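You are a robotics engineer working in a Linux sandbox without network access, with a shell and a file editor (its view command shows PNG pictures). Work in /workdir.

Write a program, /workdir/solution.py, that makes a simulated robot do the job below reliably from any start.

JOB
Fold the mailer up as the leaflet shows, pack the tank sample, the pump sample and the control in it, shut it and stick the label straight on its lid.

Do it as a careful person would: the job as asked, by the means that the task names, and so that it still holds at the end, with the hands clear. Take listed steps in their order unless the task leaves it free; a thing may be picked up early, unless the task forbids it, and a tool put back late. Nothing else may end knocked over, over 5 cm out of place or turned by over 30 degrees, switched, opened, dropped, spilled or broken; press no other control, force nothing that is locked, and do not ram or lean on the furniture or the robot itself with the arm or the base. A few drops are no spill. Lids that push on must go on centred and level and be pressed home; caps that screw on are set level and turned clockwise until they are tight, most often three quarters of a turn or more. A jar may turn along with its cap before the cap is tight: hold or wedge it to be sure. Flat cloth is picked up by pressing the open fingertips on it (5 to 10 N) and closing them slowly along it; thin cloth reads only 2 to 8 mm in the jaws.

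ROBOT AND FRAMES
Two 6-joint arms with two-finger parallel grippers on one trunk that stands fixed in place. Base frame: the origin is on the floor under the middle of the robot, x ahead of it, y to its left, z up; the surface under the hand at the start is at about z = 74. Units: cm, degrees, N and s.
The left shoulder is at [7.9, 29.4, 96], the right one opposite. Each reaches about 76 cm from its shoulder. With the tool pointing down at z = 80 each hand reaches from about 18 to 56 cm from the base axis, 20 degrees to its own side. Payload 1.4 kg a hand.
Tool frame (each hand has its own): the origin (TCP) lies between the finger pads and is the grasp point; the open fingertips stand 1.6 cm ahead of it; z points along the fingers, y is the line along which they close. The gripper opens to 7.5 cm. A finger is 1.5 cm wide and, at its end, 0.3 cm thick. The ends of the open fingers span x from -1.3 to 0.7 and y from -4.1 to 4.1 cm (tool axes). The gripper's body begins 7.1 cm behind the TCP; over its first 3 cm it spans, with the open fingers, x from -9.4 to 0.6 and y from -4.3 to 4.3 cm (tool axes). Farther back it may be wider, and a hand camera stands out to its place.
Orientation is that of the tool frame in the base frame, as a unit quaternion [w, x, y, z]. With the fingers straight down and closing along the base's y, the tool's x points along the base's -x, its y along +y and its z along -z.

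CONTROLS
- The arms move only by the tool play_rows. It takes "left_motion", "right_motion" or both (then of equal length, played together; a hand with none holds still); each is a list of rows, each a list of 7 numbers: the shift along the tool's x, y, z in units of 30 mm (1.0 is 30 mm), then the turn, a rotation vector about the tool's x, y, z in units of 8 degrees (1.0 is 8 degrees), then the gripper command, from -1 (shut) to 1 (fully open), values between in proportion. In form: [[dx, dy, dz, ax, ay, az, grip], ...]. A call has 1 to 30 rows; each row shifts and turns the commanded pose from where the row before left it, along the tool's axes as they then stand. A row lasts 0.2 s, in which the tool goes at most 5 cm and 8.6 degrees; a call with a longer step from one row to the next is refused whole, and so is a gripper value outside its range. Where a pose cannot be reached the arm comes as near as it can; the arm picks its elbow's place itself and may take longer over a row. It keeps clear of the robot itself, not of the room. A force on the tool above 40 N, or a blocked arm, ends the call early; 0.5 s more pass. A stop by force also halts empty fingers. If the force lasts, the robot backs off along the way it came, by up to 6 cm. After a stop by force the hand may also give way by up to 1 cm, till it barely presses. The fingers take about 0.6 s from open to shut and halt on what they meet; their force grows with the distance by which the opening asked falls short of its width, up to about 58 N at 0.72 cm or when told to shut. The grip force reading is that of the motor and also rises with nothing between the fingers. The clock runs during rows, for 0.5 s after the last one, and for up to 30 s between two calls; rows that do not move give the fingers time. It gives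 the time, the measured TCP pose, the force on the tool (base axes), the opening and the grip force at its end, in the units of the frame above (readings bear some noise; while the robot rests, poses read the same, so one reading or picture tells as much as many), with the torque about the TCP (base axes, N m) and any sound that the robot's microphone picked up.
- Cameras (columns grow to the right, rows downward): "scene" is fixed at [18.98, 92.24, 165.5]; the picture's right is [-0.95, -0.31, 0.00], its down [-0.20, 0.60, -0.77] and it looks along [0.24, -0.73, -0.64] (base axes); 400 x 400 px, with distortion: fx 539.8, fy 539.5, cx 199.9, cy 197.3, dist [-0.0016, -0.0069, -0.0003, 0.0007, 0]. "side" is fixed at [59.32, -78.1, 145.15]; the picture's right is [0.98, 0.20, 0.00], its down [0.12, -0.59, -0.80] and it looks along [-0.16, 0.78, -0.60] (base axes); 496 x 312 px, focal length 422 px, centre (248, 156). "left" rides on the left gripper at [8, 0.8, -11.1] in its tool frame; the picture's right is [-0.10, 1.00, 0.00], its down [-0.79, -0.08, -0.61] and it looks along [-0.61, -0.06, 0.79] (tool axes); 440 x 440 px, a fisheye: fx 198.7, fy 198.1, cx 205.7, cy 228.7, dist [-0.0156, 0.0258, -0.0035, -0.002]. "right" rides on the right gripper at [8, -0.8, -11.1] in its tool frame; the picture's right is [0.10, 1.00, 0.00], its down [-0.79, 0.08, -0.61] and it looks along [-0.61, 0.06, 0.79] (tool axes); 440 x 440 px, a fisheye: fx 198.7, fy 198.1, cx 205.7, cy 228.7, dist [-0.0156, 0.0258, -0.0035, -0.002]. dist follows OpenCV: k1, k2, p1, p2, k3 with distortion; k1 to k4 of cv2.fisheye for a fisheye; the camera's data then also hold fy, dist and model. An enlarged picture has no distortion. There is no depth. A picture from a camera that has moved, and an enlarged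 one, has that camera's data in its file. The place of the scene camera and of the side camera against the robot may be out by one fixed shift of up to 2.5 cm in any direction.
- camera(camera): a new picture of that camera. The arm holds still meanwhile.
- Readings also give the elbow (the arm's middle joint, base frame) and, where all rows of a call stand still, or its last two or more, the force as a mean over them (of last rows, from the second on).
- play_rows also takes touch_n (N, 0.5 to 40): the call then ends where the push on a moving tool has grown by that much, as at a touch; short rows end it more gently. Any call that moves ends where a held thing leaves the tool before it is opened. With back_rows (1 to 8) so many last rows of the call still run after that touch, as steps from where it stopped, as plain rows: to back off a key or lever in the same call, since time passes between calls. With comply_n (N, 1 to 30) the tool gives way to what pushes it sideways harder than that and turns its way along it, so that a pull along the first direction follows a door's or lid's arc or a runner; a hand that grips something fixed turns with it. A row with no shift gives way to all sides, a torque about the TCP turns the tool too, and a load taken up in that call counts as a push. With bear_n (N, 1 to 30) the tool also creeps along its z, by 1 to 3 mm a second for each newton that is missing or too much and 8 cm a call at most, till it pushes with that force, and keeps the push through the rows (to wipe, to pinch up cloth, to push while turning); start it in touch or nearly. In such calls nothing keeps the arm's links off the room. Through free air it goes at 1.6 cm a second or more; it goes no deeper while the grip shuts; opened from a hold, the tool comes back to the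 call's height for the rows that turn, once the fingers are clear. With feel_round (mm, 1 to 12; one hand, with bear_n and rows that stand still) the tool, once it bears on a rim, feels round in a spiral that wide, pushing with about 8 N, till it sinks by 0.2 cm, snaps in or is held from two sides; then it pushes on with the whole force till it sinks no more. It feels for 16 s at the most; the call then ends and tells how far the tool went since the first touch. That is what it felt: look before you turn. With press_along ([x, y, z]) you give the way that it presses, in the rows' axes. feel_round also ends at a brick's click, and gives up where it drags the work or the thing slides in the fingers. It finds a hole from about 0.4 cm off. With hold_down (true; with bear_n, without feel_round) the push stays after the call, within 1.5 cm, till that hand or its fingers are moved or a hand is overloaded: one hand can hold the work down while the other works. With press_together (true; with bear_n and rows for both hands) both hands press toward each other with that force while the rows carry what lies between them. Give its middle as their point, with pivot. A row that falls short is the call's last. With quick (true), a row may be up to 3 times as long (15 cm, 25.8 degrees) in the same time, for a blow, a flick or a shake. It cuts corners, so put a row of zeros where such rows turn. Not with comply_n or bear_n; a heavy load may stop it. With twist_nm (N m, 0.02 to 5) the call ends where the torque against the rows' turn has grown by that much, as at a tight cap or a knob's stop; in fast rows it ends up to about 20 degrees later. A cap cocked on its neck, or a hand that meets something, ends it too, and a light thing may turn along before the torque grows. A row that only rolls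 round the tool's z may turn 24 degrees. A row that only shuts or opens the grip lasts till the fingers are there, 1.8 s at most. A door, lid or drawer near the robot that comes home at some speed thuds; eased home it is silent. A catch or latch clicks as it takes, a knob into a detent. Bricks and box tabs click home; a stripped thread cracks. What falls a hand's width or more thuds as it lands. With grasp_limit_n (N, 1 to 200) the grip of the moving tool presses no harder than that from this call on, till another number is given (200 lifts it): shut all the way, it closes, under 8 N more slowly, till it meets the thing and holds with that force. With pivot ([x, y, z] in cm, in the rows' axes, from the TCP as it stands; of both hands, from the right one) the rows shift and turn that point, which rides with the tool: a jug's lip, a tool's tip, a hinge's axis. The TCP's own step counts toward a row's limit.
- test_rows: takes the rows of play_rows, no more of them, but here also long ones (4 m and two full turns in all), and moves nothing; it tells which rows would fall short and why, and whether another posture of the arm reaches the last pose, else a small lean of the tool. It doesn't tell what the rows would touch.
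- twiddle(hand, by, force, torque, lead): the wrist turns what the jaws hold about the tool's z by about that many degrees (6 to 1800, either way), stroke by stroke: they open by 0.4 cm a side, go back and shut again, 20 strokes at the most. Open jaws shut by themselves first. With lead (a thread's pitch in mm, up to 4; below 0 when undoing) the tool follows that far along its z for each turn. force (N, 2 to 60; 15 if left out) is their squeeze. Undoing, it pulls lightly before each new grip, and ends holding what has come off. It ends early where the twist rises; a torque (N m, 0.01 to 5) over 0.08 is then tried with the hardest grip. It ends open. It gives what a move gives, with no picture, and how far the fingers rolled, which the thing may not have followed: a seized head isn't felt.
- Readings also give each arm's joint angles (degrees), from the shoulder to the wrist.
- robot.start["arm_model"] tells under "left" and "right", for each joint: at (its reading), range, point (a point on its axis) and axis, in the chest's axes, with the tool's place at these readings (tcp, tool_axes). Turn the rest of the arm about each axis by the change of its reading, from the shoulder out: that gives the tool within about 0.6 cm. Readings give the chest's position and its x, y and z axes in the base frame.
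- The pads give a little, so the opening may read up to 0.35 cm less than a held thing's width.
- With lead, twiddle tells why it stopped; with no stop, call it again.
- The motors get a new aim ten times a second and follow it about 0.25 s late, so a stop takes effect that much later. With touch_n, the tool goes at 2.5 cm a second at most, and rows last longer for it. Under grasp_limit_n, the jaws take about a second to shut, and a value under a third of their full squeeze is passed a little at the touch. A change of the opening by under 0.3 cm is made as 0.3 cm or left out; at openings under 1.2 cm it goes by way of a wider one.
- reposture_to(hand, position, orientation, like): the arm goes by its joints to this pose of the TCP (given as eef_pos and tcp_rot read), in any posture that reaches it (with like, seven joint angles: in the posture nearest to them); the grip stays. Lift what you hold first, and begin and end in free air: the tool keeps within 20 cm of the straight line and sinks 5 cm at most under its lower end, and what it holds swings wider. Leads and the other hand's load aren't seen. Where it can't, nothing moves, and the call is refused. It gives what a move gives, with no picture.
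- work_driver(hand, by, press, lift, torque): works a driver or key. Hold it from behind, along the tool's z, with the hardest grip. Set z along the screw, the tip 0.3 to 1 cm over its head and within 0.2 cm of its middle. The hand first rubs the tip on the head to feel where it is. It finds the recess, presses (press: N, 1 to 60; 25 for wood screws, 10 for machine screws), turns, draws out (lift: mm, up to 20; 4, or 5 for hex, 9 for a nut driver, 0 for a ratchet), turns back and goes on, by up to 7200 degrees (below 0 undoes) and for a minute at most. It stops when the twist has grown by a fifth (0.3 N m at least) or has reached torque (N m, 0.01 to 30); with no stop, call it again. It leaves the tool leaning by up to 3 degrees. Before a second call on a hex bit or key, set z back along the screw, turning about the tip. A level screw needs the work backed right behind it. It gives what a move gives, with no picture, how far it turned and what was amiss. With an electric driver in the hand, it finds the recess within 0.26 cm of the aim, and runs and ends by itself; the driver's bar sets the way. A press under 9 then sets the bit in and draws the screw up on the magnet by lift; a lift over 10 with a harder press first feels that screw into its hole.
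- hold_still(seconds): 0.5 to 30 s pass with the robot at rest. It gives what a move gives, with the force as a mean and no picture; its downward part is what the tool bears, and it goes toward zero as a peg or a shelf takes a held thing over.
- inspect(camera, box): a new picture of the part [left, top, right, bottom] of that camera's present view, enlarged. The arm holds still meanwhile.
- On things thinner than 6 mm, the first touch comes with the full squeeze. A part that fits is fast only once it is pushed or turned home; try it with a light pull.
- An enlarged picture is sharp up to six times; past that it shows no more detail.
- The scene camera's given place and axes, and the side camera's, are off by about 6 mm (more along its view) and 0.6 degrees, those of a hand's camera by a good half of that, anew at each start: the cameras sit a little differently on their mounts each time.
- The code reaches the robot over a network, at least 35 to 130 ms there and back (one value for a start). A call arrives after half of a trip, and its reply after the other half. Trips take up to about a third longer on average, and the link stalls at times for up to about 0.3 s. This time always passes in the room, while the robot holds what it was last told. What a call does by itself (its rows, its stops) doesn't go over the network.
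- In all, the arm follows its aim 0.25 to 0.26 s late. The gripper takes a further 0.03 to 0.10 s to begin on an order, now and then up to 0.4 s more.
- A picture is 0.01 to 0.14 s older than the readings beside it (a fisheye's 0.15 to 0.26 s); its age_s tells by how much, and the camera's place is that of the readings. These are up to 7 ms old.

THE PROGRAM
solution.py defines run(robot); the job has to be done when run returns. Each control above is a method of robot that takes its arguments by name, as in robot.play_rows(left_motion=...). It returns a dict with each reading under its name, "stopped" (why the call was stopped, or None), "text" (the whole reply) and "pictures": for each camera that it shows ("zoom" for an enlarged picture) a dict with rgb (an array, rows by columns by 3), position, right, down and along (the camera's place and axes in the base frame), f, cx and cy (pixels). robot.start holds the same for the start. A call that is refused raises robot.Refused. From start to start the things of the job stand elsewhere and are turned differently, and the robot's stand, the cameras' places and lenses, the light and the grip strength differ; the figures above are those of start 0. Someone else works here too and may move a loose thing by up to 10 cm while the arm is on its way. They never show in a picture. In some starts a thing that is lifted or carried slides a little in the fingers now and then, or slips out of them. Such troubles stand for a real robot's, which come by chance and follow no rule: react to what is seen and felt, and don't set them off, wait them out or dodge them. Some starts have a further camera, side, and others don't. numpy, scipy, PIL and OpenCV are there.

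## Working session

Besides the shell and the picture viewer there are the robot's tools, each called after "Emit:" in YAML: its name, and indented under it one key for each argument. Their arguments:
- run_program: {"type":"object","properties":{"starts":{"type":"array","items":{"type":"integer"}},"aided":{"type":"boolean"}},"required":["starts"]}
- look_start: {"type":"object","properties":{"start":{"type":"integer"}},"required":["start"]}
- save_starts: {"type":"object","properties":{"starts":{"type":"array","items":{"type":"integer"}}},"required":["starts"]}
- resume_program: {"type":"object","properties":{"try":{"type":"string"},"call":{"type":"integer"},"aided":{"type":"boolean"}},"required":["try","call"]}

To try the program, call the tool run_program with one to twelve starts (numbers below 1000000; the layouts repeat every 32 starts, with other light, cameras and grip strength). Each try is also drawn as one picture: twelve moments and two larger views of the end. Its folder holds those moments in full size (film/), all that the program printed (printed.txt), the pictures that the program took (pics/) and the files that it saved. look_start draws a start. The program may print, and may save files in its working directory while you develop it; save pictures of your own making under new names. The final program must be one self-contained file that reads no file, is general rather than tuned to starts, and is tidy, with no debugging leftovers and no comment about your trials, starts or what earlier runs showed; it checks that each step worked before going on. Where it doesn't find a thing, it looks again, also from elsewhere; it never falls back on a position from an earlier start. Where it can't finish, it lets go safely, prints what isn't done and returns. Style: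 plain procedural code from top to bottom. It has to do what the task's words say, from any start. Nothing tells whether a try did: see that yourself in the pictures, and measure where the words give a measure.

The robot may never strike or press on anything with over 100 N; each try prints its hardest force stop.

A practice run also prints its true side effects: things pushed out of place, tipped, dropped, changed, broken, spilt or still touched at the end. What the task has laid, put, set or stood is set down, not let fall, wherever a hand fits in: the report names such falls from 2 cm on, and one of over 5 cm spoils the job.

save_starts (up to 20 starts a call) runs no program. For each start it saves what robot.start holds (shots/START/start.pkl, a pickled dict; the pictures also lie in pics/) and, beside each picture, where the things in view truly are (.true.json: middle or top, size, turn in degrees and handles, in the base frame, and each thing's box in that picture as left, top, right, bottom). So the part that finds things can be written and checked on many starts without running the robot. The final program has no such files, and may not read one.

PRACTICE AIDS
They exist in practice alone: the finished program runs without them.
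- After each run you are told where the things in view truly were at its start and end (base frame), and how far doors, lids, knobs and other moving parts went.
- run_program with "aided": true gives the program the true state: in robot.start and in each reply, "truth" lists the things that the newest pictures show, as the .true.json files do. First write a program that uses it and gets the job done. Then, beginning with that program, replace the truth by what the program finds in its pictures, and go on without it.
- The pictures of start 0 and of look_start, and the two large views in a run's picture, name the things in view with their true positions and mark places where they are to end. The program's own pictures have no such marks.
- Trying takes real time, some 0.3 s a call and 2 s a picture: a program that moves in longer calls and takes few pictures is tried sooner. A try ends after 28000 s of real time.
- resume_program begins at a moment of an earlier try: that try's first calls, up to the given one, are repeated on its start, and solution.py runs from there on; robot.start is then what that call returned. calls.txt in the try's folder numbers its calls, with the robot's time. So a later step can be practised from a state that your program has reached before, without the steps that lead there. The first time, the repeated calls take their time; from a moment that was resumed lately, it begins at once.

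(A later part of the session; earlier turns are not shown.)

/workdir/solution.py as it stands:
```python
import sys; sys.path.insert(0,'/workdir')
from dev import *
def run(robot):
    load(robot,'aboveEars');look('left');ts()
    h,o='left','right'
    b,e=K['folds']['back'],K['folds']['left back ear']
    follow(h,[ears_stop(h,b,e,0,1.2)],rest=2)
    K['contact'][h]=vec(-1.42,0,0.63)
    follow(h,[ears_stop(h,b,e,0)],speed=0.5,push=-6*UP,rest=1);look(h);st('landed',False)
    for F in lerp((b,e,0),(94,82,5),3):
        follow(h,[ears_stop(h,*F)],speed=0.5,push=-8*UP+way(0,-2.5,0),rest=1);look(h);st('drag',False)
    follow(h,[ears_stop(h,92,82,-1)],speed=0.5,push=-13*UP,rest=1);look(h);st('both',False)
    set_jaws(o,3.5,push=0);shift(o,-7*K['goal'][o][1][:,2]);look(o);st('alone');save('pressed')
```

View /workdir/v/a.png

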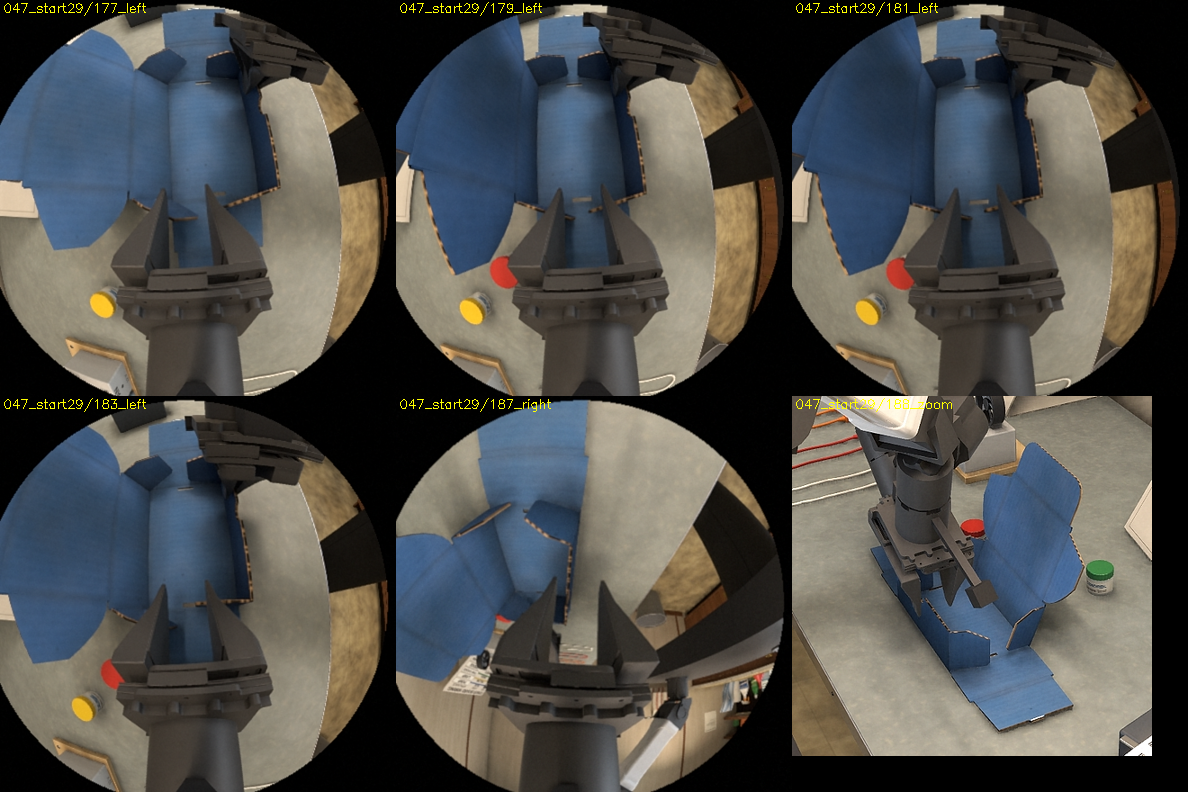

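```bash
cd /workdir; ls; wc -l src/*.py dev.py solution.py; cat src/a_core.py
```

```text
__pycache__
calan.py
calan2.py
calan3.py
dev.py
ex.py
fing.py
fitcoll.py
kin.py
lib.py
mont.py
pics
pics.sh
planB.py
planC.py
runs
shots
solution.py
src
st
st_a.pkl
start0
t_find.py
t_top.py
v
vis.py
  315 src/a_core.py
  235 src/b_cam.py
   70 src/c_survey.py
   60 src/d_mailer.py
  135 src/e_fold.py
  181 dev.py
   13 solution.py
 1009 total
"""Fold a roll-end mailer, pack three sample jars in it, shut it and label it."""
import cv2
import numpy as np
from scipy.ndimage import map_coordinates
from scipy.optimize import least_squares
from scipy.spatial.transform import Rotation

HANDS = ('left', 'right')
SIDE = {'left': 1, 'right': -1}
OTHER = {'left': 'right', 'right': 'left'}
TABLE = 74.0
UP = np.array([0.0, 0.0, 1.0])
JOINTS = [0, 1, 3, 4, 5, 6]
STIFFNESS = np.array([80, 80, 80, 17, 12, 12])
OPEN, SHUT = 7.5, 0.08

# All that the program knows: readings, commanded poses, calibration and the mailer's state.
K = {}


class Trouble(Exception):
    """A step that cannot be finished."""


# ---------------------------------------------------------------- geometry

def vec(*v):
    return np.array(v, float)


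def unit(v):
    v = np.asarray(v, float)
    return v / np.linalg.norm(v)


def cross(a, b):
    return np.array([a[1] * b[2] - a[2] * b[1], a[2] * b[0] - a[0] * b[2], a[0] * b[1] - a[1] * b[0]])


def turn(v):
    """Rotation matrix of a rotation vector."""
    return cv2.Rodrigues(np.asarray(v, float))[0]


def spin(axis, degrees):
    return turn(unit(axis) * np.radians(degrees))


def rotvec(R):
    v = vec(R[2, 1] - R[1, 2], R[0, 2] - R[2, 0], R[1, 0] - R[0, 1]) / 2
    s, c = np.linalg.norm(v), (np.trace(R) - 1) / 2
    if c < -0.9:
        return Rotation.from_matrix(R).as_rotvec()
    return v if s < 1e-9 else v * np.arctan2(s, c) / s


def angle_between(A, B):
    return np.degrees(np.linalg.norm(rotvec(A.T @ B)))


def wrap(degrees):
    return (degrees + 180) % 360 - 180


def sin(degrees):
    return np.sin(np.radians(degrees))


def cos(degrees):
    return np.cos(np.radians(degrees))


def tool(fingers, camera_side):
    """Tool axes from the way the fingers point and the side that the hand camera is on."""
    z = unit(fingers)
    x = unit(np.asarray(camera_side, float) - z * np.dot(camera_side, z))
    return np.column_stack([x, cross(z, x), z])


# ---------------------------------------------------------------- arm model

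def read_arm(model, chest):
    u, _, v = np.linalg.svd(np.array(model['tool_axes']).T)
    return dict(at=np.radians(model['at'])[JOINTS], range=np.radians(model['range'])[JOINTS],
                point=np.array(model['point'])[JOINTS] + chest, axis=[unit(model['axis'][j]) for j in JOINTS],
                tcp=np.array(model['tcp']) + chest, axes=u @ v)


def forward(hand, q):
    """Nominal tool pose for joint angles, with each joint's point and axis."""
    arm = K['arm'][hand]
    R, t = np.eye(3), np.zeros(3)
    points, axes = np.empty((6, 3)), np.empty((6, 3))
    for j in range(6):
        p, a = arm['point'][j], arm['axis'][j]
        points[j], axes[j] = R @ p + t, R @ a
        Q = turn(a * (q[j] - arm['at'][j]))
        t = t + R @ (p - Q @ p)
        R = R @ Q
    return R @ arm['tcp'] + t, R @ arm['axes'], points, axes


def inverse(hand, p, R, q):
    """Joint angles for a nominal pose, and by how much (cm) they miss it."""
    limits = K['arm'][hand]['range']
    for _ in range(40):
        a, A, points, axes = forward(hand, q)
        error = np.r_[p - a, 15 * rotvec(R @ A.T)]
        if np.linalg.norm(error) < 0.02:
            break
        J = np.vstack([np.cross(axes, a - points).T, 15 * axes.T])
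        step = np.linalg.solve(J.T @ J + 0.3 * np.eye(6), J.T @ error)
        new = np.clip(q + step * min(1, 0.4 / np.abs(step).max()), limits[:, 0], limits[:, 1])
        if np.abs(new - q).max() < 1e-4:
            break
        q = new
    return q, np.linalg.norm(error)


# An arm's error: joint offsets, shift and turn of its mount, give of the joints under their
# own weight, shift and turn of the hand camera. These are the values to expect and their spread.
ERROR_MEAN = np.r_[np.zeros(6), 0, 0, 0, 0, -0.018, 0, np.radians([0, 0.05, 0.1, 0.3, 0.15, 0]), np.zeros(6)]
ERROR_SPREAD = np.r_[np.radians([0.6, 0.9, 1.2, 4.5, 2.5, 2.5]), 1.2, 0.6, 0.4, 0.006, 0.012, 0.004,
                     np.radians([0.001, 0.05, 0.15, 0.2, 0.2, 0.001]), 0.35, 0.35, 0.4, 0.006, 0.006, 0.006]


def weight_torques(points, axes, p, R):
    masses = ((1.2, (points[1] + points[2]) / 2), (0.9, (points[2] + points[3]) / 2),
              (0.45, (points[3] + points[4]) / 2), (0.4, points[5]), (0.7, p + R @ vec(-4, 0, -10)))
    torques = np.zeros(6)
    for j in range(1, 6):
        arm = sum(m * (c - points[j]) for m, c in masses[j - 1:])
        torques[j] = 0.0981 * (arm[0] * axes[j][1] - arm[1] * axes[j][0])
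    return torques


def true_pose(hand, p, R, q, error=None):
    """Where the tool truly is when it reads (p, R) at joint angles q."""
    e = K['error'][hand] if error is None else error
    a, A, points, axes = forward(hand, q)
    b, B, _, _ = forward(hand, q + e[:6] + e[12:18] * weight_torques(points, axes, a, A))
    mount, foot = turn(e[9:12]), K['arm'][hand]['point'][0]
    return foot + e[6:9] + mount @ (b + p - a - foot), mount @ B @ A.T @ R


def reading_for(hand, p, R, q):
    """The reading at which the tool truly is at (p, R), with its joint angles and their miss."""
    a, A, _, _ = forward(hand, q)
    for _ in range(4):
        b, B = true_pose(hand, a, A, q)
        if np.linalg.norm(p - b) + 0.25 * angle_between(B, R) < 0.03:
            return a, A, q, 0.0
        a, A = a + p - b, R @ B.T @ A
        q, miss = inverse(hand, a, A, q)
    return a, A, q, miss


def reading(hand):
    r = K['last']
    w, x, y, z = r[hand + '_tcp_rot']
    return (np.array(r[hand + '_eef_pos'], float), Rotation.from_quat([x, y, z, w]).as_matrix(),
            np.radians(r[hand + '_joint angles'])[JOINTS])


def where(hand):
    return true_pose(hand, *reading(hand))


def width(hand):
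    return K['last'][hand + '_width']


def posture(hand, p, R):
    """Joint angles at which the tool truly is at a pose, and by how much they miss it."""
    foot = K['arm'][hand]['point'][0]
    start = np.radians([-SIDE[hand] * np.degrees(np.arctan2(p[1] - foot[1], p[0] - foot[0])), 35, 100, 30, 90, 0])
    return reading_for(hand, p, R, start)[2:]


def slack(hand, p, R):
    """Degrees that the joints have left at a pose; below 0 if it is out of reach."""
    q, miss = posture(hand, p, R)
    if miss > 0.1:
        return -10 * miss
    limits = K['arm'][hand]['range']
    room = np.degrees(np.minimum(q - limits[:, 0], limits[:, 1] - q))
    return (room - [0, 0, 12, 0, 8, 0]).min()


# ---------------------------------------------------------------- moving

def call(name, **arguments):
    reply = getattr(K['robot'], name)(**arguments)
    if 't' in reply:
        K['last'] = {key: value for key, value in reply.items() if key != 'pictures'}
    return reply


def begin(robot):
    start = robot.start
    K.clear()
    K.update(robot=robot, last=start, command={}, goal={}, push={}, trim={}, folds={}, contact={hand: vec(0, 0, 1.6) for hand in HANDS}, opening={hand: OPEN for hand in HANDS},
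             arm={hand: read_arm(start['arm_model'][hand], np.array(start['chest position'])) for hand in HANDS},
             error={hand: ERROR_MEAN.copy() for hand in HANDS},
             pose=None, lie=0, lies={}, sights=[], tips={}, mount={}, fixed={})
    for hand in HANDS:
        resume_from_reading(hand)


def resume_from_reading(hand):
    K['command'][hand] = reading(hand)
    K['goal'][hand] = where(hand)
    K['push'][hand], K['trim'][hand] = np.zeros(6), np.zeros(3)


def give(hand, q, push):
    """The shift and turn by which the soft arm has to be sent beyond a pose to push there with a force and a moment."""
    p, R, points, axes = forward(hand, q)
    bend = (np.cross(axes, p + R @ K['contact'][hand] - points) @ push[:3] / 100 + axes @ push[3:]) / STIFFNESS
    return np.r_[bend @ np.cross(axes, p - points), bend @ axes]


def play(paths, speed=4.0, turning=8.0, rest=0, push=None, **options):
    """Move hands together through equally many true poses (p, R, opening or None); speeds are per row.

    A hand's push (N) is built up on the way to the first pose and stays. Returns whether all rows ran as asked."""
    hands = list(paths)
    rows, marks = {hand: [] for hand in hands}, {hand: [] for hand in hands}
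    goal, command, opening = dict(K['goal']), dict(K['command']), dict(K['opening'])
    pushed = dict(K['push'])
    push = dict(pushed, **{hand: np.r_[force, np.zeros(6)][:6] for hand, force in (push or {}).items()})

    def add_row(hand, p, R, force):
        a, A, q = command[hand]
        b, B, q, _ = reading_for(hand, p + K['trim'][hand], R, q)
        beyond = give(hand, q, force)
        shift, twist = A.T @ (b + beyond[:3] - a), np.degrees(rotvec(A.T @ turn(beyond[3:]) @ B))
        part = min(1, 4.95 / max(np.linalg.norm(shift), 1e-6), 8.55 / max(np.linalg.norm(twist), 1e-6))
        command[hand] = a + A @ shift * part, A @ turn(np.radians(twist) * part), q
        grip = float(np.clip(opening[hand] / OPEN * 2 - 1, -1, 1))
        rows[hand].append([*(shift * part / 3).tolist(), *(twist * part / 8).tolist(), grip])
        marks[hand].append((command[hand], (p, R), opening[hand], force))

    for stops in zip(*paths.values()):
        count = 1
        for hand, (p, R, _) in zip(hands, stops):
            count = max(count, np.linalg.norm(p - goal[hand][0]) / speed, angle_between(goal[hand][1], R) / turning,
                        np.linalg.norm(push[hand] - pushed[hand]) / 5)
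        count = int(np.ceil(count - 1e-6))
        for hand, (p, R, wide) in zip(hands, stops):
            a, A = goal[hand]
            opening[hand] = opening[hand] if wide is None else wide
            for f in np.arange(1, count + 1) / count:
                K['trim'][hand] = K['trim'][hand] * np.exp(-np.linalg.norm(p - a) / count / 8)
                add_row(hand, a + (p - a) * f, A @ turn(rotvec(A.T @ R) * f), pushed[hand] + (push[hand] - pushed[hand]) * f)
            goal[hand], pushed[hand] = (p, R), push[hand]
    for hand in hands:
        rows[hand] += [[0.0] * 6 + rows[hand][-1][6:]] * rest
        marks[hand] += marks[hand][-1:] * rest
    total = len(rows[hands[0]])
    for first in range(0, total, 30):
        reply = call('play_rows', **{hand + '_motion': rows[hand][first:first + 30] for hand in hands}, **options)
        cut = bool(reply['stopped']) or 'out of reach' in reply['text']
        for hand in hands:
            K['command'][hand], K['goal'][hand], K['opening'][hand], K['push'][hand] = marks[hand][min(first + 30, total) - 1]
            if cut or 'bear_n' in options:
                resume_from_reading(hand)
        if cut:
            return False
    return True


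def follow(hand, stops, push=None, **options):
    return play({hand: stops}, push=None if push is None else {hand: push}, **options)


def move(hand, p, R=None, opening=None, **options):
    return follow(hand, [(p, K['goal'][hand][1] if R is None else R, opening)], **options)


def shift(hand, by, **options):
    return move(hand, K['goal'][hand][0] + by, **options)


def set_jaws(hand, opening, rest=2, **options):
    return move(hand, K['goal'][hand][0], None, opening, rest=rest, **options)


def by_joints(hand, stop):
    """Stops that lead to a stop with all joints turning evenly."""
    a, (b, _) = K['command'][hand][2], posture(hand, *stop[:2])
    postures = np.linspace(a, b, int(np.abs(b - a).max() / 0.15) + 2)[1:-1]
    return [(*true_pose(hand, *forward(hand, q)[:2], q), stop[2]) for q in postures] + [stop]


def settle(hand):
    """Take out what the joints' friction has left between a free hand and its goal, for the moves nearby."""
    miss = K['goal'][hand][0] - where(hand)[0]
    if np.linalg.norm(miss) < 0.8:
        K['trim'][hand] = K['trim'][hand] + miss


def lag(hand):
    """The shift and turn from where a hand is to its goal."""
    (p, R), (a, A) = K['goal'][hand], where(hand)
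    return np.r_[p - a, rotvec(R @ A.T)]


def needed_push(hand, most):
    """The push that would bring a loaded hand to its goal, up to a force."""
    soft = np.column_stack([give(hand, K['command'][hand][2], load) for load in np.eye(6)])
    scale = vec(1, 1, 1, 0.05, 0.05, 0.05)
    A = soft * scale / scale[:, None]
    push = K['push'][hand] + scale * np.linalg.solve(A.T @ A + 1e-4 * np.eye(6), A.T @ (lag(hand) / scale))
    return push * min(1, most / np.linalg.norm(push[:3]))
```

```bash
cd /workdir; cat src/d_mailer.py src/e_fold.py; cat dev.py; cat solution.py
```

```text
# ---------------------------------------------------------------- the mailer's panels

def both_sides(half):
    return half + [(-x, y) for x, y in half[::-1]]


# Each panel on the flat blank: what it hangs on, a point of its crease, the way outward from it, and its outline.
PANELS = {'base': (None, (0, 0), (0, 0), both_sides([(8.79, -5.15), (8.79, 5.15)])),
          'front': ('base', (0, -5.15), (0, -1), both_sides([(8.5, -10.87), (8.5, -5.15)])),
          'back': ('base', (0, 5.15), (0, 1), both_sides([(8.5, 5.15), (8.5, 10.95)])),
          'lid': ('back', (0, 10.95), (0, 1), both_sides([(7.7, 10.95), (7.7, 20.9)])),
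          'tuck': ('lid', (0, 20.9), (0, 1), both_sides([(7.27, 20.9), (7.27, 23.7), (7.1, 24.55), (6.62, 25.28),
                                                         (5.9, 25.76), (5.07, 25.93)]))}
for side_name, s_ in (('right', 1), ('left', -1)):
    for name_, parent_, hinge_, outline_ in (
            ('front ear', 'front', (8.48, -8), [(8.48, -10.7), (10.67, -10.53), (13.2, -9.07), (13.2, -5.78), (8.48, -5.45)]),
            ('back ear', 'back', (8.48, 8), [(8.48, 5.45), (13.2, 5.78), (13.2, 9.07), (10.67, 10.53), (8.48, 10.7)]),
            ('outer', 'base', (8.79, 0), [(8.79, -5.25), (14.6, -5.25), (14.6, 5.25), (8.79, 5.25)]),
            ('top', side_name + ' outer', (14.6, 0), [(14.6, -4.9), (15.24, -4.85), (15.24, 4.85), (14.6, 4.9)]),
            ('inner', side_name + ' top', (15.24, 0), [(15.24, -4.82), (20.88, -4.53), (20.88, 4.53), (15.24, 4.82)]),
            ('wing', 'lid', (7.64, 16), [(7.64, 11.2), (8.9, 11.45), (9.95, 12.1), (11.0, 13.1), (11.9, 14.25),
                                         (12.6, 15.35), (12.6, 18.41), (7.64, 20.25)])):
        PANELS[side_name + ' ' + name_] = (parent_, (s_ * hinge_[0], hinge_[1]), (s_, 0), [(s_ * x, y) for x, y in outline_][::s_])
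ACROSS = {'right': 1, 'left': -1}
SPRING = 20


def panel_frame(name, folds=None, base=None):
    """Origin and axes that take a point of the flat blank (z from the card's middle) to where it is on a panel."""
    parent, hinge, outward, _ = PANELS[name]
    if parent is None:
        origin, axes = frame_of(K['pose']) if base is None else base
        return origin + axes[:, 2] * CARD / 2, axes
    origin, axes = panel_frame(parent, folds, base)
    angle = folds[name] if folds and name in folds else K['folds'].get(name, 0.0)
    fold, hinge = spin((outward[1], -outward[0], 0), angle), vec(*hinge, 0)
    return origin + axes @ (hinge - fold @ hinge), axes @ fold


def on_panel(name, x, y, z=0.0, folds=None, base=None):
    origin, axes = panel_frame(name, folds, base)
    return origin + axes @ vec(x, y, z)


def place(x, y, z):
    """A point given in the mailer's frame."""
    origin, axes = frame_of(K['pose'])
    return origin + axes @ vec(x, y, z)


def way(x, y, z):
    """A direction given in the mailer's frame."""
    return frame_of(K['pose'])[1] @ vec(x, y, z)


def tip_at(point, R, opening=SHUT, finger=0, depth=1.6):
    """The stop at which a fingertip (finger 1 or -1 by its side along the tool's y, 0 for the middle) is at a point."""
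    return point - R @ vec(0, finger * opening / 2, depth), R, opening


# ---------------------------------------------------------------- folding

def pry_front_wall(hand):
    """One fingertip pins the base, the other one takes the wall's edge and lifts it by rocking the hand."""
    start, x = K['folds'].get('front', 0.0), 3.5 * ACROSS[hand]
    inset = min(2.0, 7.1 - 5.72 * cos(start))
    pin = place(x, inset - 5.15, CARD)

    def rocked(degrees):
        return tool(way(0, -sin(degrees - 2.3), -cos(degrees - 2.3)), way(ACROSS[hand], 0, 0))

    def edge(fold):
        return vec(inset + 5.72 * cos(fold), 5.72 * sin(fold))

    def bearing(fold):
        return np.degrees(np.arctan2(*edge(fold)[::-1]))

    finger = 1 if rocked(0)[:, 1] @ way(0, 1, 0) > 0 else -1
    follow(hand, [tip_at(pin + 5 * UP, rocked(0), OPEN, finger), tip_at(pin + 1.5 * UP, rocked(0), OPEN, finger)])
    follow(hand, [tip_at(pin + 0.7 * UP, rocked(0), OPEN, finger)], speed=0.4)
    settle(hand)
    K['contact'][hand] = vec(0, finger * (1.5 if start < 4 else 3.5), 1.6)
    follow(hand, [tip_at(pin, rocked(0), OPEN, finger)] * 2, speed=0.4, push=-16 * UP)
    follow(hand, [(*tip_at(pin, rocked(0), edge(start)[0], finger)[:2], 0)], grasp_limit_n=12, rest=1)
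    K['contact'][hand] = vec(0, finger * 3.3, 1.6)
    stops = []
    for fold in np.linspace(start, start + (24 if start < 4 else 46), 7)[1:]:
        rock = bearing(fold) - bearing(start)
        stops.append((*tip_at(pin, rocked(rock), edge(fold) @ vec(cos(rock), sin(rock)), finger)[:2], 0))
    sh('shut',hand,finger)
    follow(hand, stops, push=-26 * UP, turning=4)
    sh('rocked',hand,finger);angles()
    follow(hand, [tip_at(pin, rocked(rock), width(hand), finger)], push=-3 * UP, grasp_limit_n=200)
    follow(hand, [tip_at(pin + 0.3 * UP, rocked(rock), OPEN, finger), tip_at(pin + 8 * UP, rocked(rock / 2), OPEN, finger)], push=0)
    K['contact'][hand] = vec(0, 0, 1.6)


def wall_grip(hand, x, fold, lean=0.0, opening=0, height=4.0, base=None):
    """The stop at which a hand holds the front wall from above, leaning outward."""
    origin, axes = panel_frame('front', {'front': fold}, base)
    side = ACROSS[hand]
    return origin + axes @ vec(x, -5.15 - height, 0), axes @ tool((-side * sin(lean), cos(lean), 0), (side, 0, 0)), opening


def leaning(hand, outward, forward=0.0, camera=(0, -1, 0)):
    """Tool axes with the hand leaning out to its own side and the fingers pointing toward the lid by so many degrees."""
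    return tool(way(-ACROSS[hand] * np.tan(np.radians(outward)), np.tan(np.radians(forward)), -1), way(*camera))


def hold_down(hand, x, y, R, force=18):
    spot = place(x, y, CARD)
    follow(hand, [tip_at(spot + 8 * UP, R), tip_at(spot + UP, R)])
    follow(hand, [tip_at(spot, R)], speed=0.5)
    shift(hand, 0, push=-force * UP)


def let_up(hand, height=9):
    shift(hand, 0.3 * UP, push=0)
    shift(hand, height * UP)


def take_wall(hand, x, lean, fold):
    """Take the front wall by its faces, from above."""
    p, R, _ = wall_grip(hand, x, fold, lean, height=3.6)
    up = panel_frame('front', {'front': fold})[1] @ vec(0, -1, 0)
    follow(hand, [(p + 4.5 * up + 5 * UP, R, 3.5), (p + 4.5 * up, R, 3.5)])
    follow(hand, [(p + 0.5 * up, R, 3.5)], speed=1.5)
    settle(hand)
    follow(hand, [(p, R, 3.5), (p, R, 0)], rest=2)
    K['held'] = (x, lean)


def holding(hand, base, fold):
    """The stop at which the hand on the front wall has the mailer's base at a frame."""
    return wall_grip(hand, K['held'][0], fold, K['held'][1], 0, 3.6, base)


def aloft(pose, height, roll, pitch=0.0):
    """The base's frame when it is lifted, rolled left side up and pitched about its front crease."""
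    origin, axes = frame_of(pose)
    rolled = axes @ spin((0, 1, 0), roll)
    pitched = rolled @ spin((1, 0, 0), pitch)
    return origin + height * UP + (rolled - pitched) @ vec(0, -5.15, 0), pitched


def back_grip(fold, base, opening=0, out=0.0):
    """The stop at which the left hand has the back wall's corner between its fingers, from the side."""
    origin, axes = panel_frame('back', {'back': fold}, base)
    R = axes @ tool((cos(28), -sin(28), 0), (0, -1, 0))
    return origin + axes @ vec(-9.2, 10, 0) - out * R[:, 2], R, opening


def side_tool(hand, lean, tilt=21.0, base=None):
    """Tool axes with the jaws closing across the mailer, the hand leaning out to its own side and toward the front."""
    axes = frame_of(K['pose'])[1] if base is None else base[1]
    return axes @ tool((-ACROSS[hand] * sin(lean) * cos(tilt), sin(tilt), -cos(lean) * cos(tilt)), (0, -1, 0))


def ear_stop(hand, wall, fold, gap=0.0):
    """The stop at which a shut fingertip touches an ear from outside at a fold."""
    name, toward = f'{hand} {wall} ear', 1 if wall == 'back' else -1
    origin, axes = panel_frame(name, {name: fold})
    R = side_tool(hand, 45, np.interp(fold, (30, 120), (10, 28) if wall == 'back' else (30, 8)))
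    point = origin + axes @ vec(ACROSS[hand] * 12.0, toward * 7.4, -CARD / 2 - 0.6 * abs(axes[:, 2] @ R[:, 0]) - 0.2 - gap)
    return tip_at(point, R)


def rolled(hand, degrees):
    """The base's frame with the hand's side lifted. The other side rests on its wall, or on the ends of its ears."""
    origin, axes = frame_of(K['pose'])
    reach = 8.94 if K['folds'].get(OTHER[hand] + ' outer', 0) > 45 else 13.5
    edge, lifted = vec(-reach * ACROSS[hand], 0, 0), axes @ spin((0, -ACROSS[hand], 0), degrees)
    return origin + (axes - lifted) @ edge, lifted


def side_stop(hand, roll, outer, over, a, b, lean=None, opening=None, gap=0.0):
    """The stop at which the fingertips lie on the inner and the outer side wall, a and b from the strip between them."""
    side, base = ACROSS[hand], rolled(hand, roll)
    folds = {hand + ' outer': outer, hand + ' top': over / 2, hand + ' inner': over / 2}
    upper = on_panel(hand + ' inner', side * (15.24 + a), 0, -CARD / 2 - gap, folds, base)
    chord = (upper - on_panel(hand + ' outer', side * (14.6 - b), 0, -CARD / 2, folds, base)) @ base[1]
    lean = np.degrees(np.arctan2(chord[2], -side * chord[0])) if lean is None else lean
    R = side_tool(hand, lean, np.interp(over, (20, 110), (21, 33)), base)
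    finger = 1 if R[:, 1] @ base[1] @ vec(-side * cos(lean), 0, sin(lean)) > 0 else -1
    return tip_at(upper, R, np.linalg.norm(chord) if opening is None else opening, finger)


def ears_stop(hand, back, ear, rocked, gap=0.0):
    """The stop at which one finger's slanted edge lies on the back ear's top edge, the other one rocked up over the front ear."""
    side, name = ACROSS[hand], hand + ' back ear'
    point = on_panel(name, side * 11.98, 9.77, 0, {'back': back, name: ear})
    R = frame_of(K['pose'])[1] @ spin((1, 0, 0), -rocked) @ tool((-side * sin(40), 0.04, -cos(40)), (-side, 0, 0))
    return point + gap * UP - R @ vec(-1.42, 1.8 * np.sign(R[:, 1] @ way(0, 1, 0)), 0.63), R, 3.3
# development helpers: loads the src files into this namespace
import glob,pickle,time,json,os
for _f in sorted(glob.glob('/workdir/src/*.py')): exec(compile(open(_f).read(),_f,'exec'))
np.set_printoptions(precision=2,suppress=True,linewidth=180)
TRUTH={};N=[0]
_call=call
def call(name,**a):
    r=_call(name,**a);N[0]+=1
    for t in r.get('truth',[]) or []: TRUTH[t['name']]=dict(t,n=N[0])
    if 'text' in r and name not in('camera','inspect'):
        ex=[l for l in r['text'].split('\n') if not (l.split(':')[0] in ('t','chest position','chest axes') or l.startswith(('left_','right_')) or 'joints allow' in l)]
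        if ex: print('   !',N[0],' | '.join(ex)[:260])
    return r
def save(name):
    pickle.dump(({k:v for k,v in K.items() if k!='robot'},TRUTH,N[0]),open('/workdir/st/%s.pkl'%name,'wb'));print('saved',name,'at call',N[0])
def load(robot,name):
    k,t,n=pickle.load(open('/workdir/st/%s.pkl'%name,'rb'));K.clear();K.update(k);K['robot']=robot;K.setdefault('folds',{});K.setdefault('trim',{h:np.zeros(3) for h in HANDS});K.setdefault('contact',{h:vec(0,0,1.6) for h in HANDS});K.setdefault('push',{h:np.zeros(3) for h in HANDS});K['push']={h:np.r_[v,np.zeros(3)][:6] for h,v in K['push'].items()};TRUTH.update(t);N[0]=n
def truth_pose():
    t=TRUTH['mailer'];return vec(*t['centre'][:2],t['yaw'])
def angles():
    t=TRUTH['mailer'];last=max(x['n'] for x in TRUTH.values())
    print('   T#%d'%N[0],t['centre'],t['yaw'],t['tilt'],' '.join('%s%s=%.0f'%('' if x['n']==last else '~',x['name'][7:].replace('right ','R').replace('left ','L').replace(' wall','').replace(' ',''),x['now']) for x in TRUTH.values() if 'now' in x and abs(x['now'])>0.9))
def show(tag,h,tip=(0,0,1.6)):
    p,R=where(h);g,G=K['goal'][h];o,M=frame_of(K['pose'])
    print('#%d %s %s t=%.0f tip=%s lag=%s/%.1f F=%s w=%.2f'%(N[0],tag,h,K['last']['t'],M.T@(p+R@vec(*tip)-o),M.T@(p-g),angle_between(R,G),M.T@K['last'][h+'_wrist_force'],width(h)))
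def loadpic(f):
    f=f.replace('.png','').replace('.json',''); c=json.load(open(f+'.json'))
    c['rgb']=cv2.imread(f+'.png')[:,:,::-1].copy(); return c
def zoom(c,P,size):
    k=K['fixviews'][c]; u=project(k,np.asarray(P,float))[0]; s=size/2*k['f'][0]/np.linalg.norm(P-k['p']);H,W=k['rgb'].shape[:2]
    return call('inspect',camera=c,box=[int(max(0,u[0]-s)),int(max(0,u[1]-s)),int(min(W,u[0]+s)),int(min(H,u[1]+s))])['pictures']['zoom']
def tsync(c='scene',size=45):
    """pose from the truth (dev only), through a zoom of a fixed camera"""
    zoom(c,place(0,3,4),size)
    K['pose']=truth_pose()+K['toff'];angles()
def tip(h,f=0):
    p,R=where(h);o,M=frame_of(K['pose']);return M.T@(p+R@vec(0,f*width(h)/2,1.6)-o)
def sh(t,h,f=0):
    p,R=where(h);g,G=K['goal'][h];o,M=frame_of(K['pose'])
    print('#%d %s %s tip=%s lag=%s/%.1f F=%s w=%.2f/%.0fN'%(N[0],t,h[0],tip(h,f),M.T@(p-g),angle_between(R,G),np.round(M.T@K['last'][h+'_wrist_force']),width(h),K['last'][h+'_gripper_force']))

TN={'front':'front wall','back':'back wall','lid':'lid','tuck':'tuck flap'}
for _s in ('left','right'):
    TN.update({_s+' front ear':_s+' front ear',_s+' back ear':_s+' back ear',_s+' outer':_s+' outer wall',_s+' top':_s+' wall top',_s+' inner':_s+' inner wall',_s+' wing':_s+' lid wing'})
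def tfold():
    for k,v in TN.items():
        if 'mailer '+v in TRUTH: K['folds'][k]=TRUTH['mailer '+v]['now']
def ts(show=True):
    """pose and folds from the newest truth"""
    t=TRUTH['mailer'];K['pose']=truth_pose()+K['toff'];tfold()
    if show: angles()
_tsync=tsync
def tsync(c='scene',size=45):
    _tsync(c,size);tfold()
# gripper as points in the tool frame
def _hull(V,n=7):
    V=np.array(V,float);out=[V]
    for i in range(len(V)):
        for j in range(i): out.append(V[i]+(V[j]-V[i])*np.linspace(0,1,2+int(np.linalg.norm(V[j]-V[i])/0.6))[1:-1,None])
    return np.vstack(out)
_F=np.vstack([_hull([(0.65,0,1.6),(-0.55,0,1.6),(0.65,0.2,1.6),(-0.55,0.2,1.6),(0.65,0.73,-1.25),(0.65,0,-1.25),(-3,0,-1.25),(-3,0.4,-1.25)]),
    _hull([(0.65,0.73,-1.25),(0.65,0,-1.25),(-3,0,-1.25),(-3,0.4,-1.25),(0.7,2.6,-5.6),(0.7,0,-7),(0.7,2.6,-7),(-8,0,-7),(-8,1.0,-7)])])
_B=_hull([(x,y,z) for x in(-9.4,0.6) for y in(-4.4,4.4) for z in(-7.1,-10)])
_W=np.array([(-4.4+3.2*cos(a),3.2*sin(a),z) for a in range(0,360,20) for z in np.arange(-10,-25,-0.8)])
_C=np.vstack([vec(8,0,-11.4)+1.5*np.array([unit(v) for v in np.random.default_rng(0).normal(size=(60,3))]),_hull([(8,0,-11.4),(-1.5,0,-14.5)])])
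def grip_points(stop):
    p,R,w=stop
    return {k:p+v@R.T for k,v in dict(fp=_F+(0,w/2,0),fm=(_F+(0,w/2,0))*(1,-1,1),body=_B,wrist=_W,cam=_C).items()}
def clear(stop,folds=None,base=None,limit=0.6):
    """which parts come nearer than limit to which panels"""
    out=[]
    for k,P in grip_points(stop).items():
        d=P[:,2].min()-TABLE
        if d<limit: out.append('%s-table %.1f'%(k,d))
        for n in PANELS:
            o,M=panel_frame(n,folds,base);Q=(P-o)@M;poly=np.array(PANELS[n][3],float)
            e=np.roll(poly,-1,0)-poly;nn=np.column_stack([e[:,1],-e[:,0]])/np.linalg.norm(e,axis=1)[:,None]
            if ((poly.mean(0)-poly)*nn).sum(1).max()>0: nn=-nn
            d2=(Q[:,:2]@nn.T-(poly*nn).sum(1)).max(1);dz=np.abs(Q[:,2])-0.15
            d=np.hypot(np.maximum(d2,0),np.maximum(dz,0)).min()
            if d<limit: out.append('%s-%s %.1f'%(k,n,d))
    return out
def tryrows(paths):
    """test_rows on stops; returns the text"""
    a={}
    for h,st in paths.items():
        p,R,q=K['command'][h];rows=[]
        for s in st:
            b,B,q,_=reading_for(h,s[0],s[1],q)
            rows.append([*(R.T@(b-p)/3).tolist(),*(np.degrees(rotvec(R.T@B))/8).tolist(),float((s[2] if s[2] is not None else 7.5)/7.5*2-1)]);p,R=b,B
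        a[h+'_motion']=rows
    try: return _call('test_rows',**a)['text']
    except K['robot'].Refused as e: return 'refused '+str(e)
def arm_points(h,p,R,w=1.0):
    """sample points of the arm (nominal), with part index"""
    foot=K['arm'][h]['point'][0]
    q0=np.radians([-SIDE[h]*np.degrees(np.arctan2(p[1]-foot[1],p[0]-foot[0])),35,100,30,90,0])
    a,A,q,miss=reading_for(h,p,R,q0);_,_,P,X=forward(h,q)
    L=lambda u,v,n:u+(v-u)*np.linspace(0,1,n)[:,None]
    T=lambda *v:a+A@vec(*v)
    parts=[L(P[2],P[3],8),L(P[3],P[4],3),L(P[4],P[5],3),L(T(-4.4,0,-13),T(-4.4,0,-10),2),
      np.array([T(x,y,-8.6) for x in(-8,-4.4,-0.8) for y in(-3,0,3)]),np.array([T(-1.2,s*(w/2+0.7),-4) for s in(1,-1)]+[T(-4.5,s*(w/2+0.4),-5) for s in(1,-1)]),
      np.array([T(0,s*w/2,0.6) for s in(1,-1)]),L(T(8,0.8*SIDE[h],-11.3),T(2,0,-13),3)]
    return np.vstack(parts),np.concatenate([[i]*len(x) for i,x in enumerate(parts)]),miss,q
_RAD=np.array([4.2,2.9,4.5,4.6,0,0,0,0.7])
def apart(a,b):
    """(planner's margin, true gap between the grippers) for a left and a right stop"""
    A,ia,_,_=arm_points('left',*a[:2]);B,ib,_,_=arm_points('right',*b[:2])
    from scipy.spatial import cKDTree
    P=np.vstack(list(grip_points(a).values()));Q=np.vstack(list(grip_points(b).values()))
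    return round((np.linalg.norm(A[:,None]-B[None],axis=2)-_RAD[ia][:,None]-_RAD[ib][None]).min(),1),round(cKDTree(P).query(Q)[0].min(),1)
def trunk(h,s):
    P,i,_,_=arm_points(h,*s[:2]);return round((np.linalg.norm(np.maximum(np.abs(P-vec(0,0,74))-vec(17.7,70,11),0),axis=1)-_RAD[i])[i>=1].min(),1)
def joints(h,s): return np.round(np.degrees(arm_points(h,*s[:2])[3]))

def st(t='',pic=True,size=44,c='scene',at=None):
    if pic: zoom(c,place(0,2,6) if at is None else at,size)
    angles()
    print('   ',t,*['%s lag=%s/%.1f w=%.2f push=%s'%(h[0],np.round(-lag(h)[:3],1),np.degrees(np.linalg.norm(lag(h)[3:])),width(h),np.round(K['push'][h],1)) for h in HANDS if np.abs(K['push'][h]).max()>0 or np.linalg.norm(lag(h)[:3])>0.4 or width(h)<7])
def lerp(a,b,n): return [tuple(np.array(a)+(np.array(b)-np.array(a))*k/n) for k in range(1,n+1)]
np.set_printoptions(precision=2,suppress=True,linewidth=180,formatter={'float':lambda x:'%g'%round(x+0.0,2)})
def armclear(h,s,folds=None,base=None):
    """least distance from the forearm's and wrist's axes to the panels"""
    P,i,_,_=arm_points(h,*s[:2]);P=P[i<=2];best=(99,'')
    for n in PANELS:
        o,M=panel_frame(n,folds,base);Q=(P-o)@M;poly=np.array(PANELS[n][3],float)
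        d=np.hypot(np.linalg.norm(np.maximum(np.maximum(poly.min(0)-Q[:,:2],Q[:,:2]-poly.max(0)),0),axis=1),Q[:,2]).min()
        best=min(best,(round(float(d),1),n))
    return best
def stepB(y=0):
    f0=K['folds']['front']
    take_wall('right',5,20,f0+8)
    def both(x,y,yaw,tau,f,b,roll,H,w=0,out=0):
        base=aloft(vec(x,y,yaw),H,roll,f-tau);return holding('right',base,f),back_grip(b,base,w,out)
    def go(steps,**o):
        S=[both(*s) for s in steps];ok=play({'right':[s[0] for s in S],'left':[s[1] for s in S]},**o);assert ok
    F=(38,y,-62,68,68,0,25,5.5)
    assert follow('right',[both(*K['pose'],68,68,0,r,13*sin(r))[0] for r in (0,8,16,25)]+[both(*F)[0]],speed=2,turning=5,rest=1)
    settle('right');shift('right',0);K['pose']=vec(40,y,-80);st('rolled')
    a=both(*F,5,7)[1]
    assert follow('left',[(a[0]+10*UP,a[1],5),a])
    go([(*F,5,0)],speed=2)
    go([(*F,0,0)],rest=2);st('clamped',False)
    assert width('left')>0.1
    P1=(39,y,-75,95,139,12,14,4);P2=(41,y,-90,85,85,55,6,1.4);P3=(41,y,-90,80,80,76,0,0)
    go(lerp(F,P1,6),speed=2,turning=6,rest=1);st('p1',False)
    go(lerp(P1,P2,4)+lerp(P2,P3,2),speed=2,turning=6,rest=1);st('p3',False)
    p,R,_=both(*P3)[0]
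    follow('right',[(p,R,3),(p-6*R[:,2],R,3),(p-12*R[:,2]+vec(0,-10,3),R,3)])
    base=lambda x:frame_of(vec(x,y,-90))
    assert follow('left',[back_grip(b,base(x)) for b,x in((100,42),(120,43),(132,44),(142,44))],push=-5*UP,turning=6,rest=1);st('over',False)
    assert follow('left',[back_grip(b,base(x)) for b,x in((120,43),(100,42),(77,41))],push=0,turning=6,rest=1)
    follow('left',[back_grip(77,base(41),4),back_grip(77,base(41),4,9)]);st('done')
def sweep(hand):
    for wall in('back','front'):
        p,R,w=ear_stop(hand,wall,0,1.3)
        assert follow(hand,[(p-6*R[:,2]+5*UP,R,w),(p-5*R[:,2],R,w),(p,R,w)],speed=2.5)
        for f0,f1 in((0,70),(70,135)):
            nm='%s %s ear'%(hand,wall);n=panel_frame(nm,{nm:f1})[1][:,2]
            assert follow(hand,[ear_stop(hand,wall,f) for f in np.linspace(f0,f1,5)[1:]],speed=1,rest=1,push=n*(1+f1/80));st(str(f1),False) if f1>100 else 0
        assert follow(hand,[ear_stop(hand,wall,f) for f in (115,95,75,55)],speed=1,push=0)
        p,R,w=ear_stop(hand,wall,55,1);follow(hand,[(p-5*R[:,2],R,w)]);st('free',False)
def raise_side(h,hold):
    o=OTHER[h]
    def go(steps,**k): assert play({h:[side_stop(h,*s) for s in steps],o:[hold(rolled(h,s[0])) for s in steps]},**k)
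    p,R,w=side_stop(h,15,0,0,7.5,0,65,SHUT,1.6)
    follow(h,[(p+7*UP,R,w)])
    follow(o,[hold(rolled(h,r)) for r in(5,10,15)],push=-1*UP,turning=5)
    A=(15,0,0,3.2,0,65,SHUT,2.0);B=(12,20,15,3.2,0,62,SHUT,0.2);C=(4,55,15,3.3,0,55,SHUT,0.2);D=(0,70,15,3.5,0,55,SHUT,0.2);E=(0,90,25,3.5,0,55,SHUT,0.2)
    follow(h,[(p,R,w),side_stop(h,*A)],speed=2)
    go(lerp(A,B,2)+lerp(B,C,3)+[D],speed=1.5)
    shift(o,0,push=-12*UP)
    follow(h,[side_stop(h,*s) for s in lerp(D,E,3)],speed=1,push=3*way(-ACROSS[h],0,0),rest=1);look(h);st('raised',False)
    follow(h,[side_stop(h,0,t,10,3.5,0,55,SHUT,0.2) for t in(75,60,45,35)],speed=1.5,push=0);look(h);st('rest',False)
def roll_over(h,start=45):
    s=ACROSS[h]
    follow(h,[side_stop(h,0,t,10,4,0,55,5,0.2) for t in np.linspace(start,88,5)],speed=1.5,push=2*way(-s,0,0))
    for v0,v1,L0,L1 in((10,50,55,52),(50,90,52,45)):
        follow(h,[side_stop(h,0,90,v,4,0,L,5.4,0.1) for v,L in lerp((v0,L0),(v1,L1),3)],speed=1,push=5*way(-s*cos(v1),0,-sin(v1)),rest=1);look(h);st(str(v1),False)
    for v0,v1 in((90,125),(125,155),(155,180)):
        follow(h,[side_stop(h,0,90,v,4,3.8) for v, in lerp((v0,),(v1,),3)],speed=1,turning=4,push=-(3+4*sin(v1))*UP,rest=1);look(h);st(str(v1),False)
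import sys; sys.path.insert(0,'/workdir')
from dev import *
def run(robot):
    load(robot,'aboveEars');look('left');ts()
    h,o='left','right'
    b,e=K['folds']['back'],K['folds']['left back ear']
    follow(h,[ears_stop(h,b,e,0,1.2)],rest=2)
    K['contact'][h]=vec(-1.42,0,0.63)
    follow(h,[ears_stop(h,b,e,0)],speed=0.5,push=-6*UP,rest=1);look(h);st('landed',False)
    for F in lerp((b,e,0),(94,82,5),3):
        follow(h,[ears_stop(h,*F)],speed=0.5,push=-8*UP+way(0,-2.5,0),rest=1);look(h);st('drag',False)
    follow(h,[ears_stop(h,92,82,-1)],speed=0.5,push=-13*UP,rest=1);look(h);st('both',False)
    set_jaws(o,3.5,push=0);shift(o,-7*K['goal'][o][1][:,2]);look(o);st('alone');save('pressed')
```

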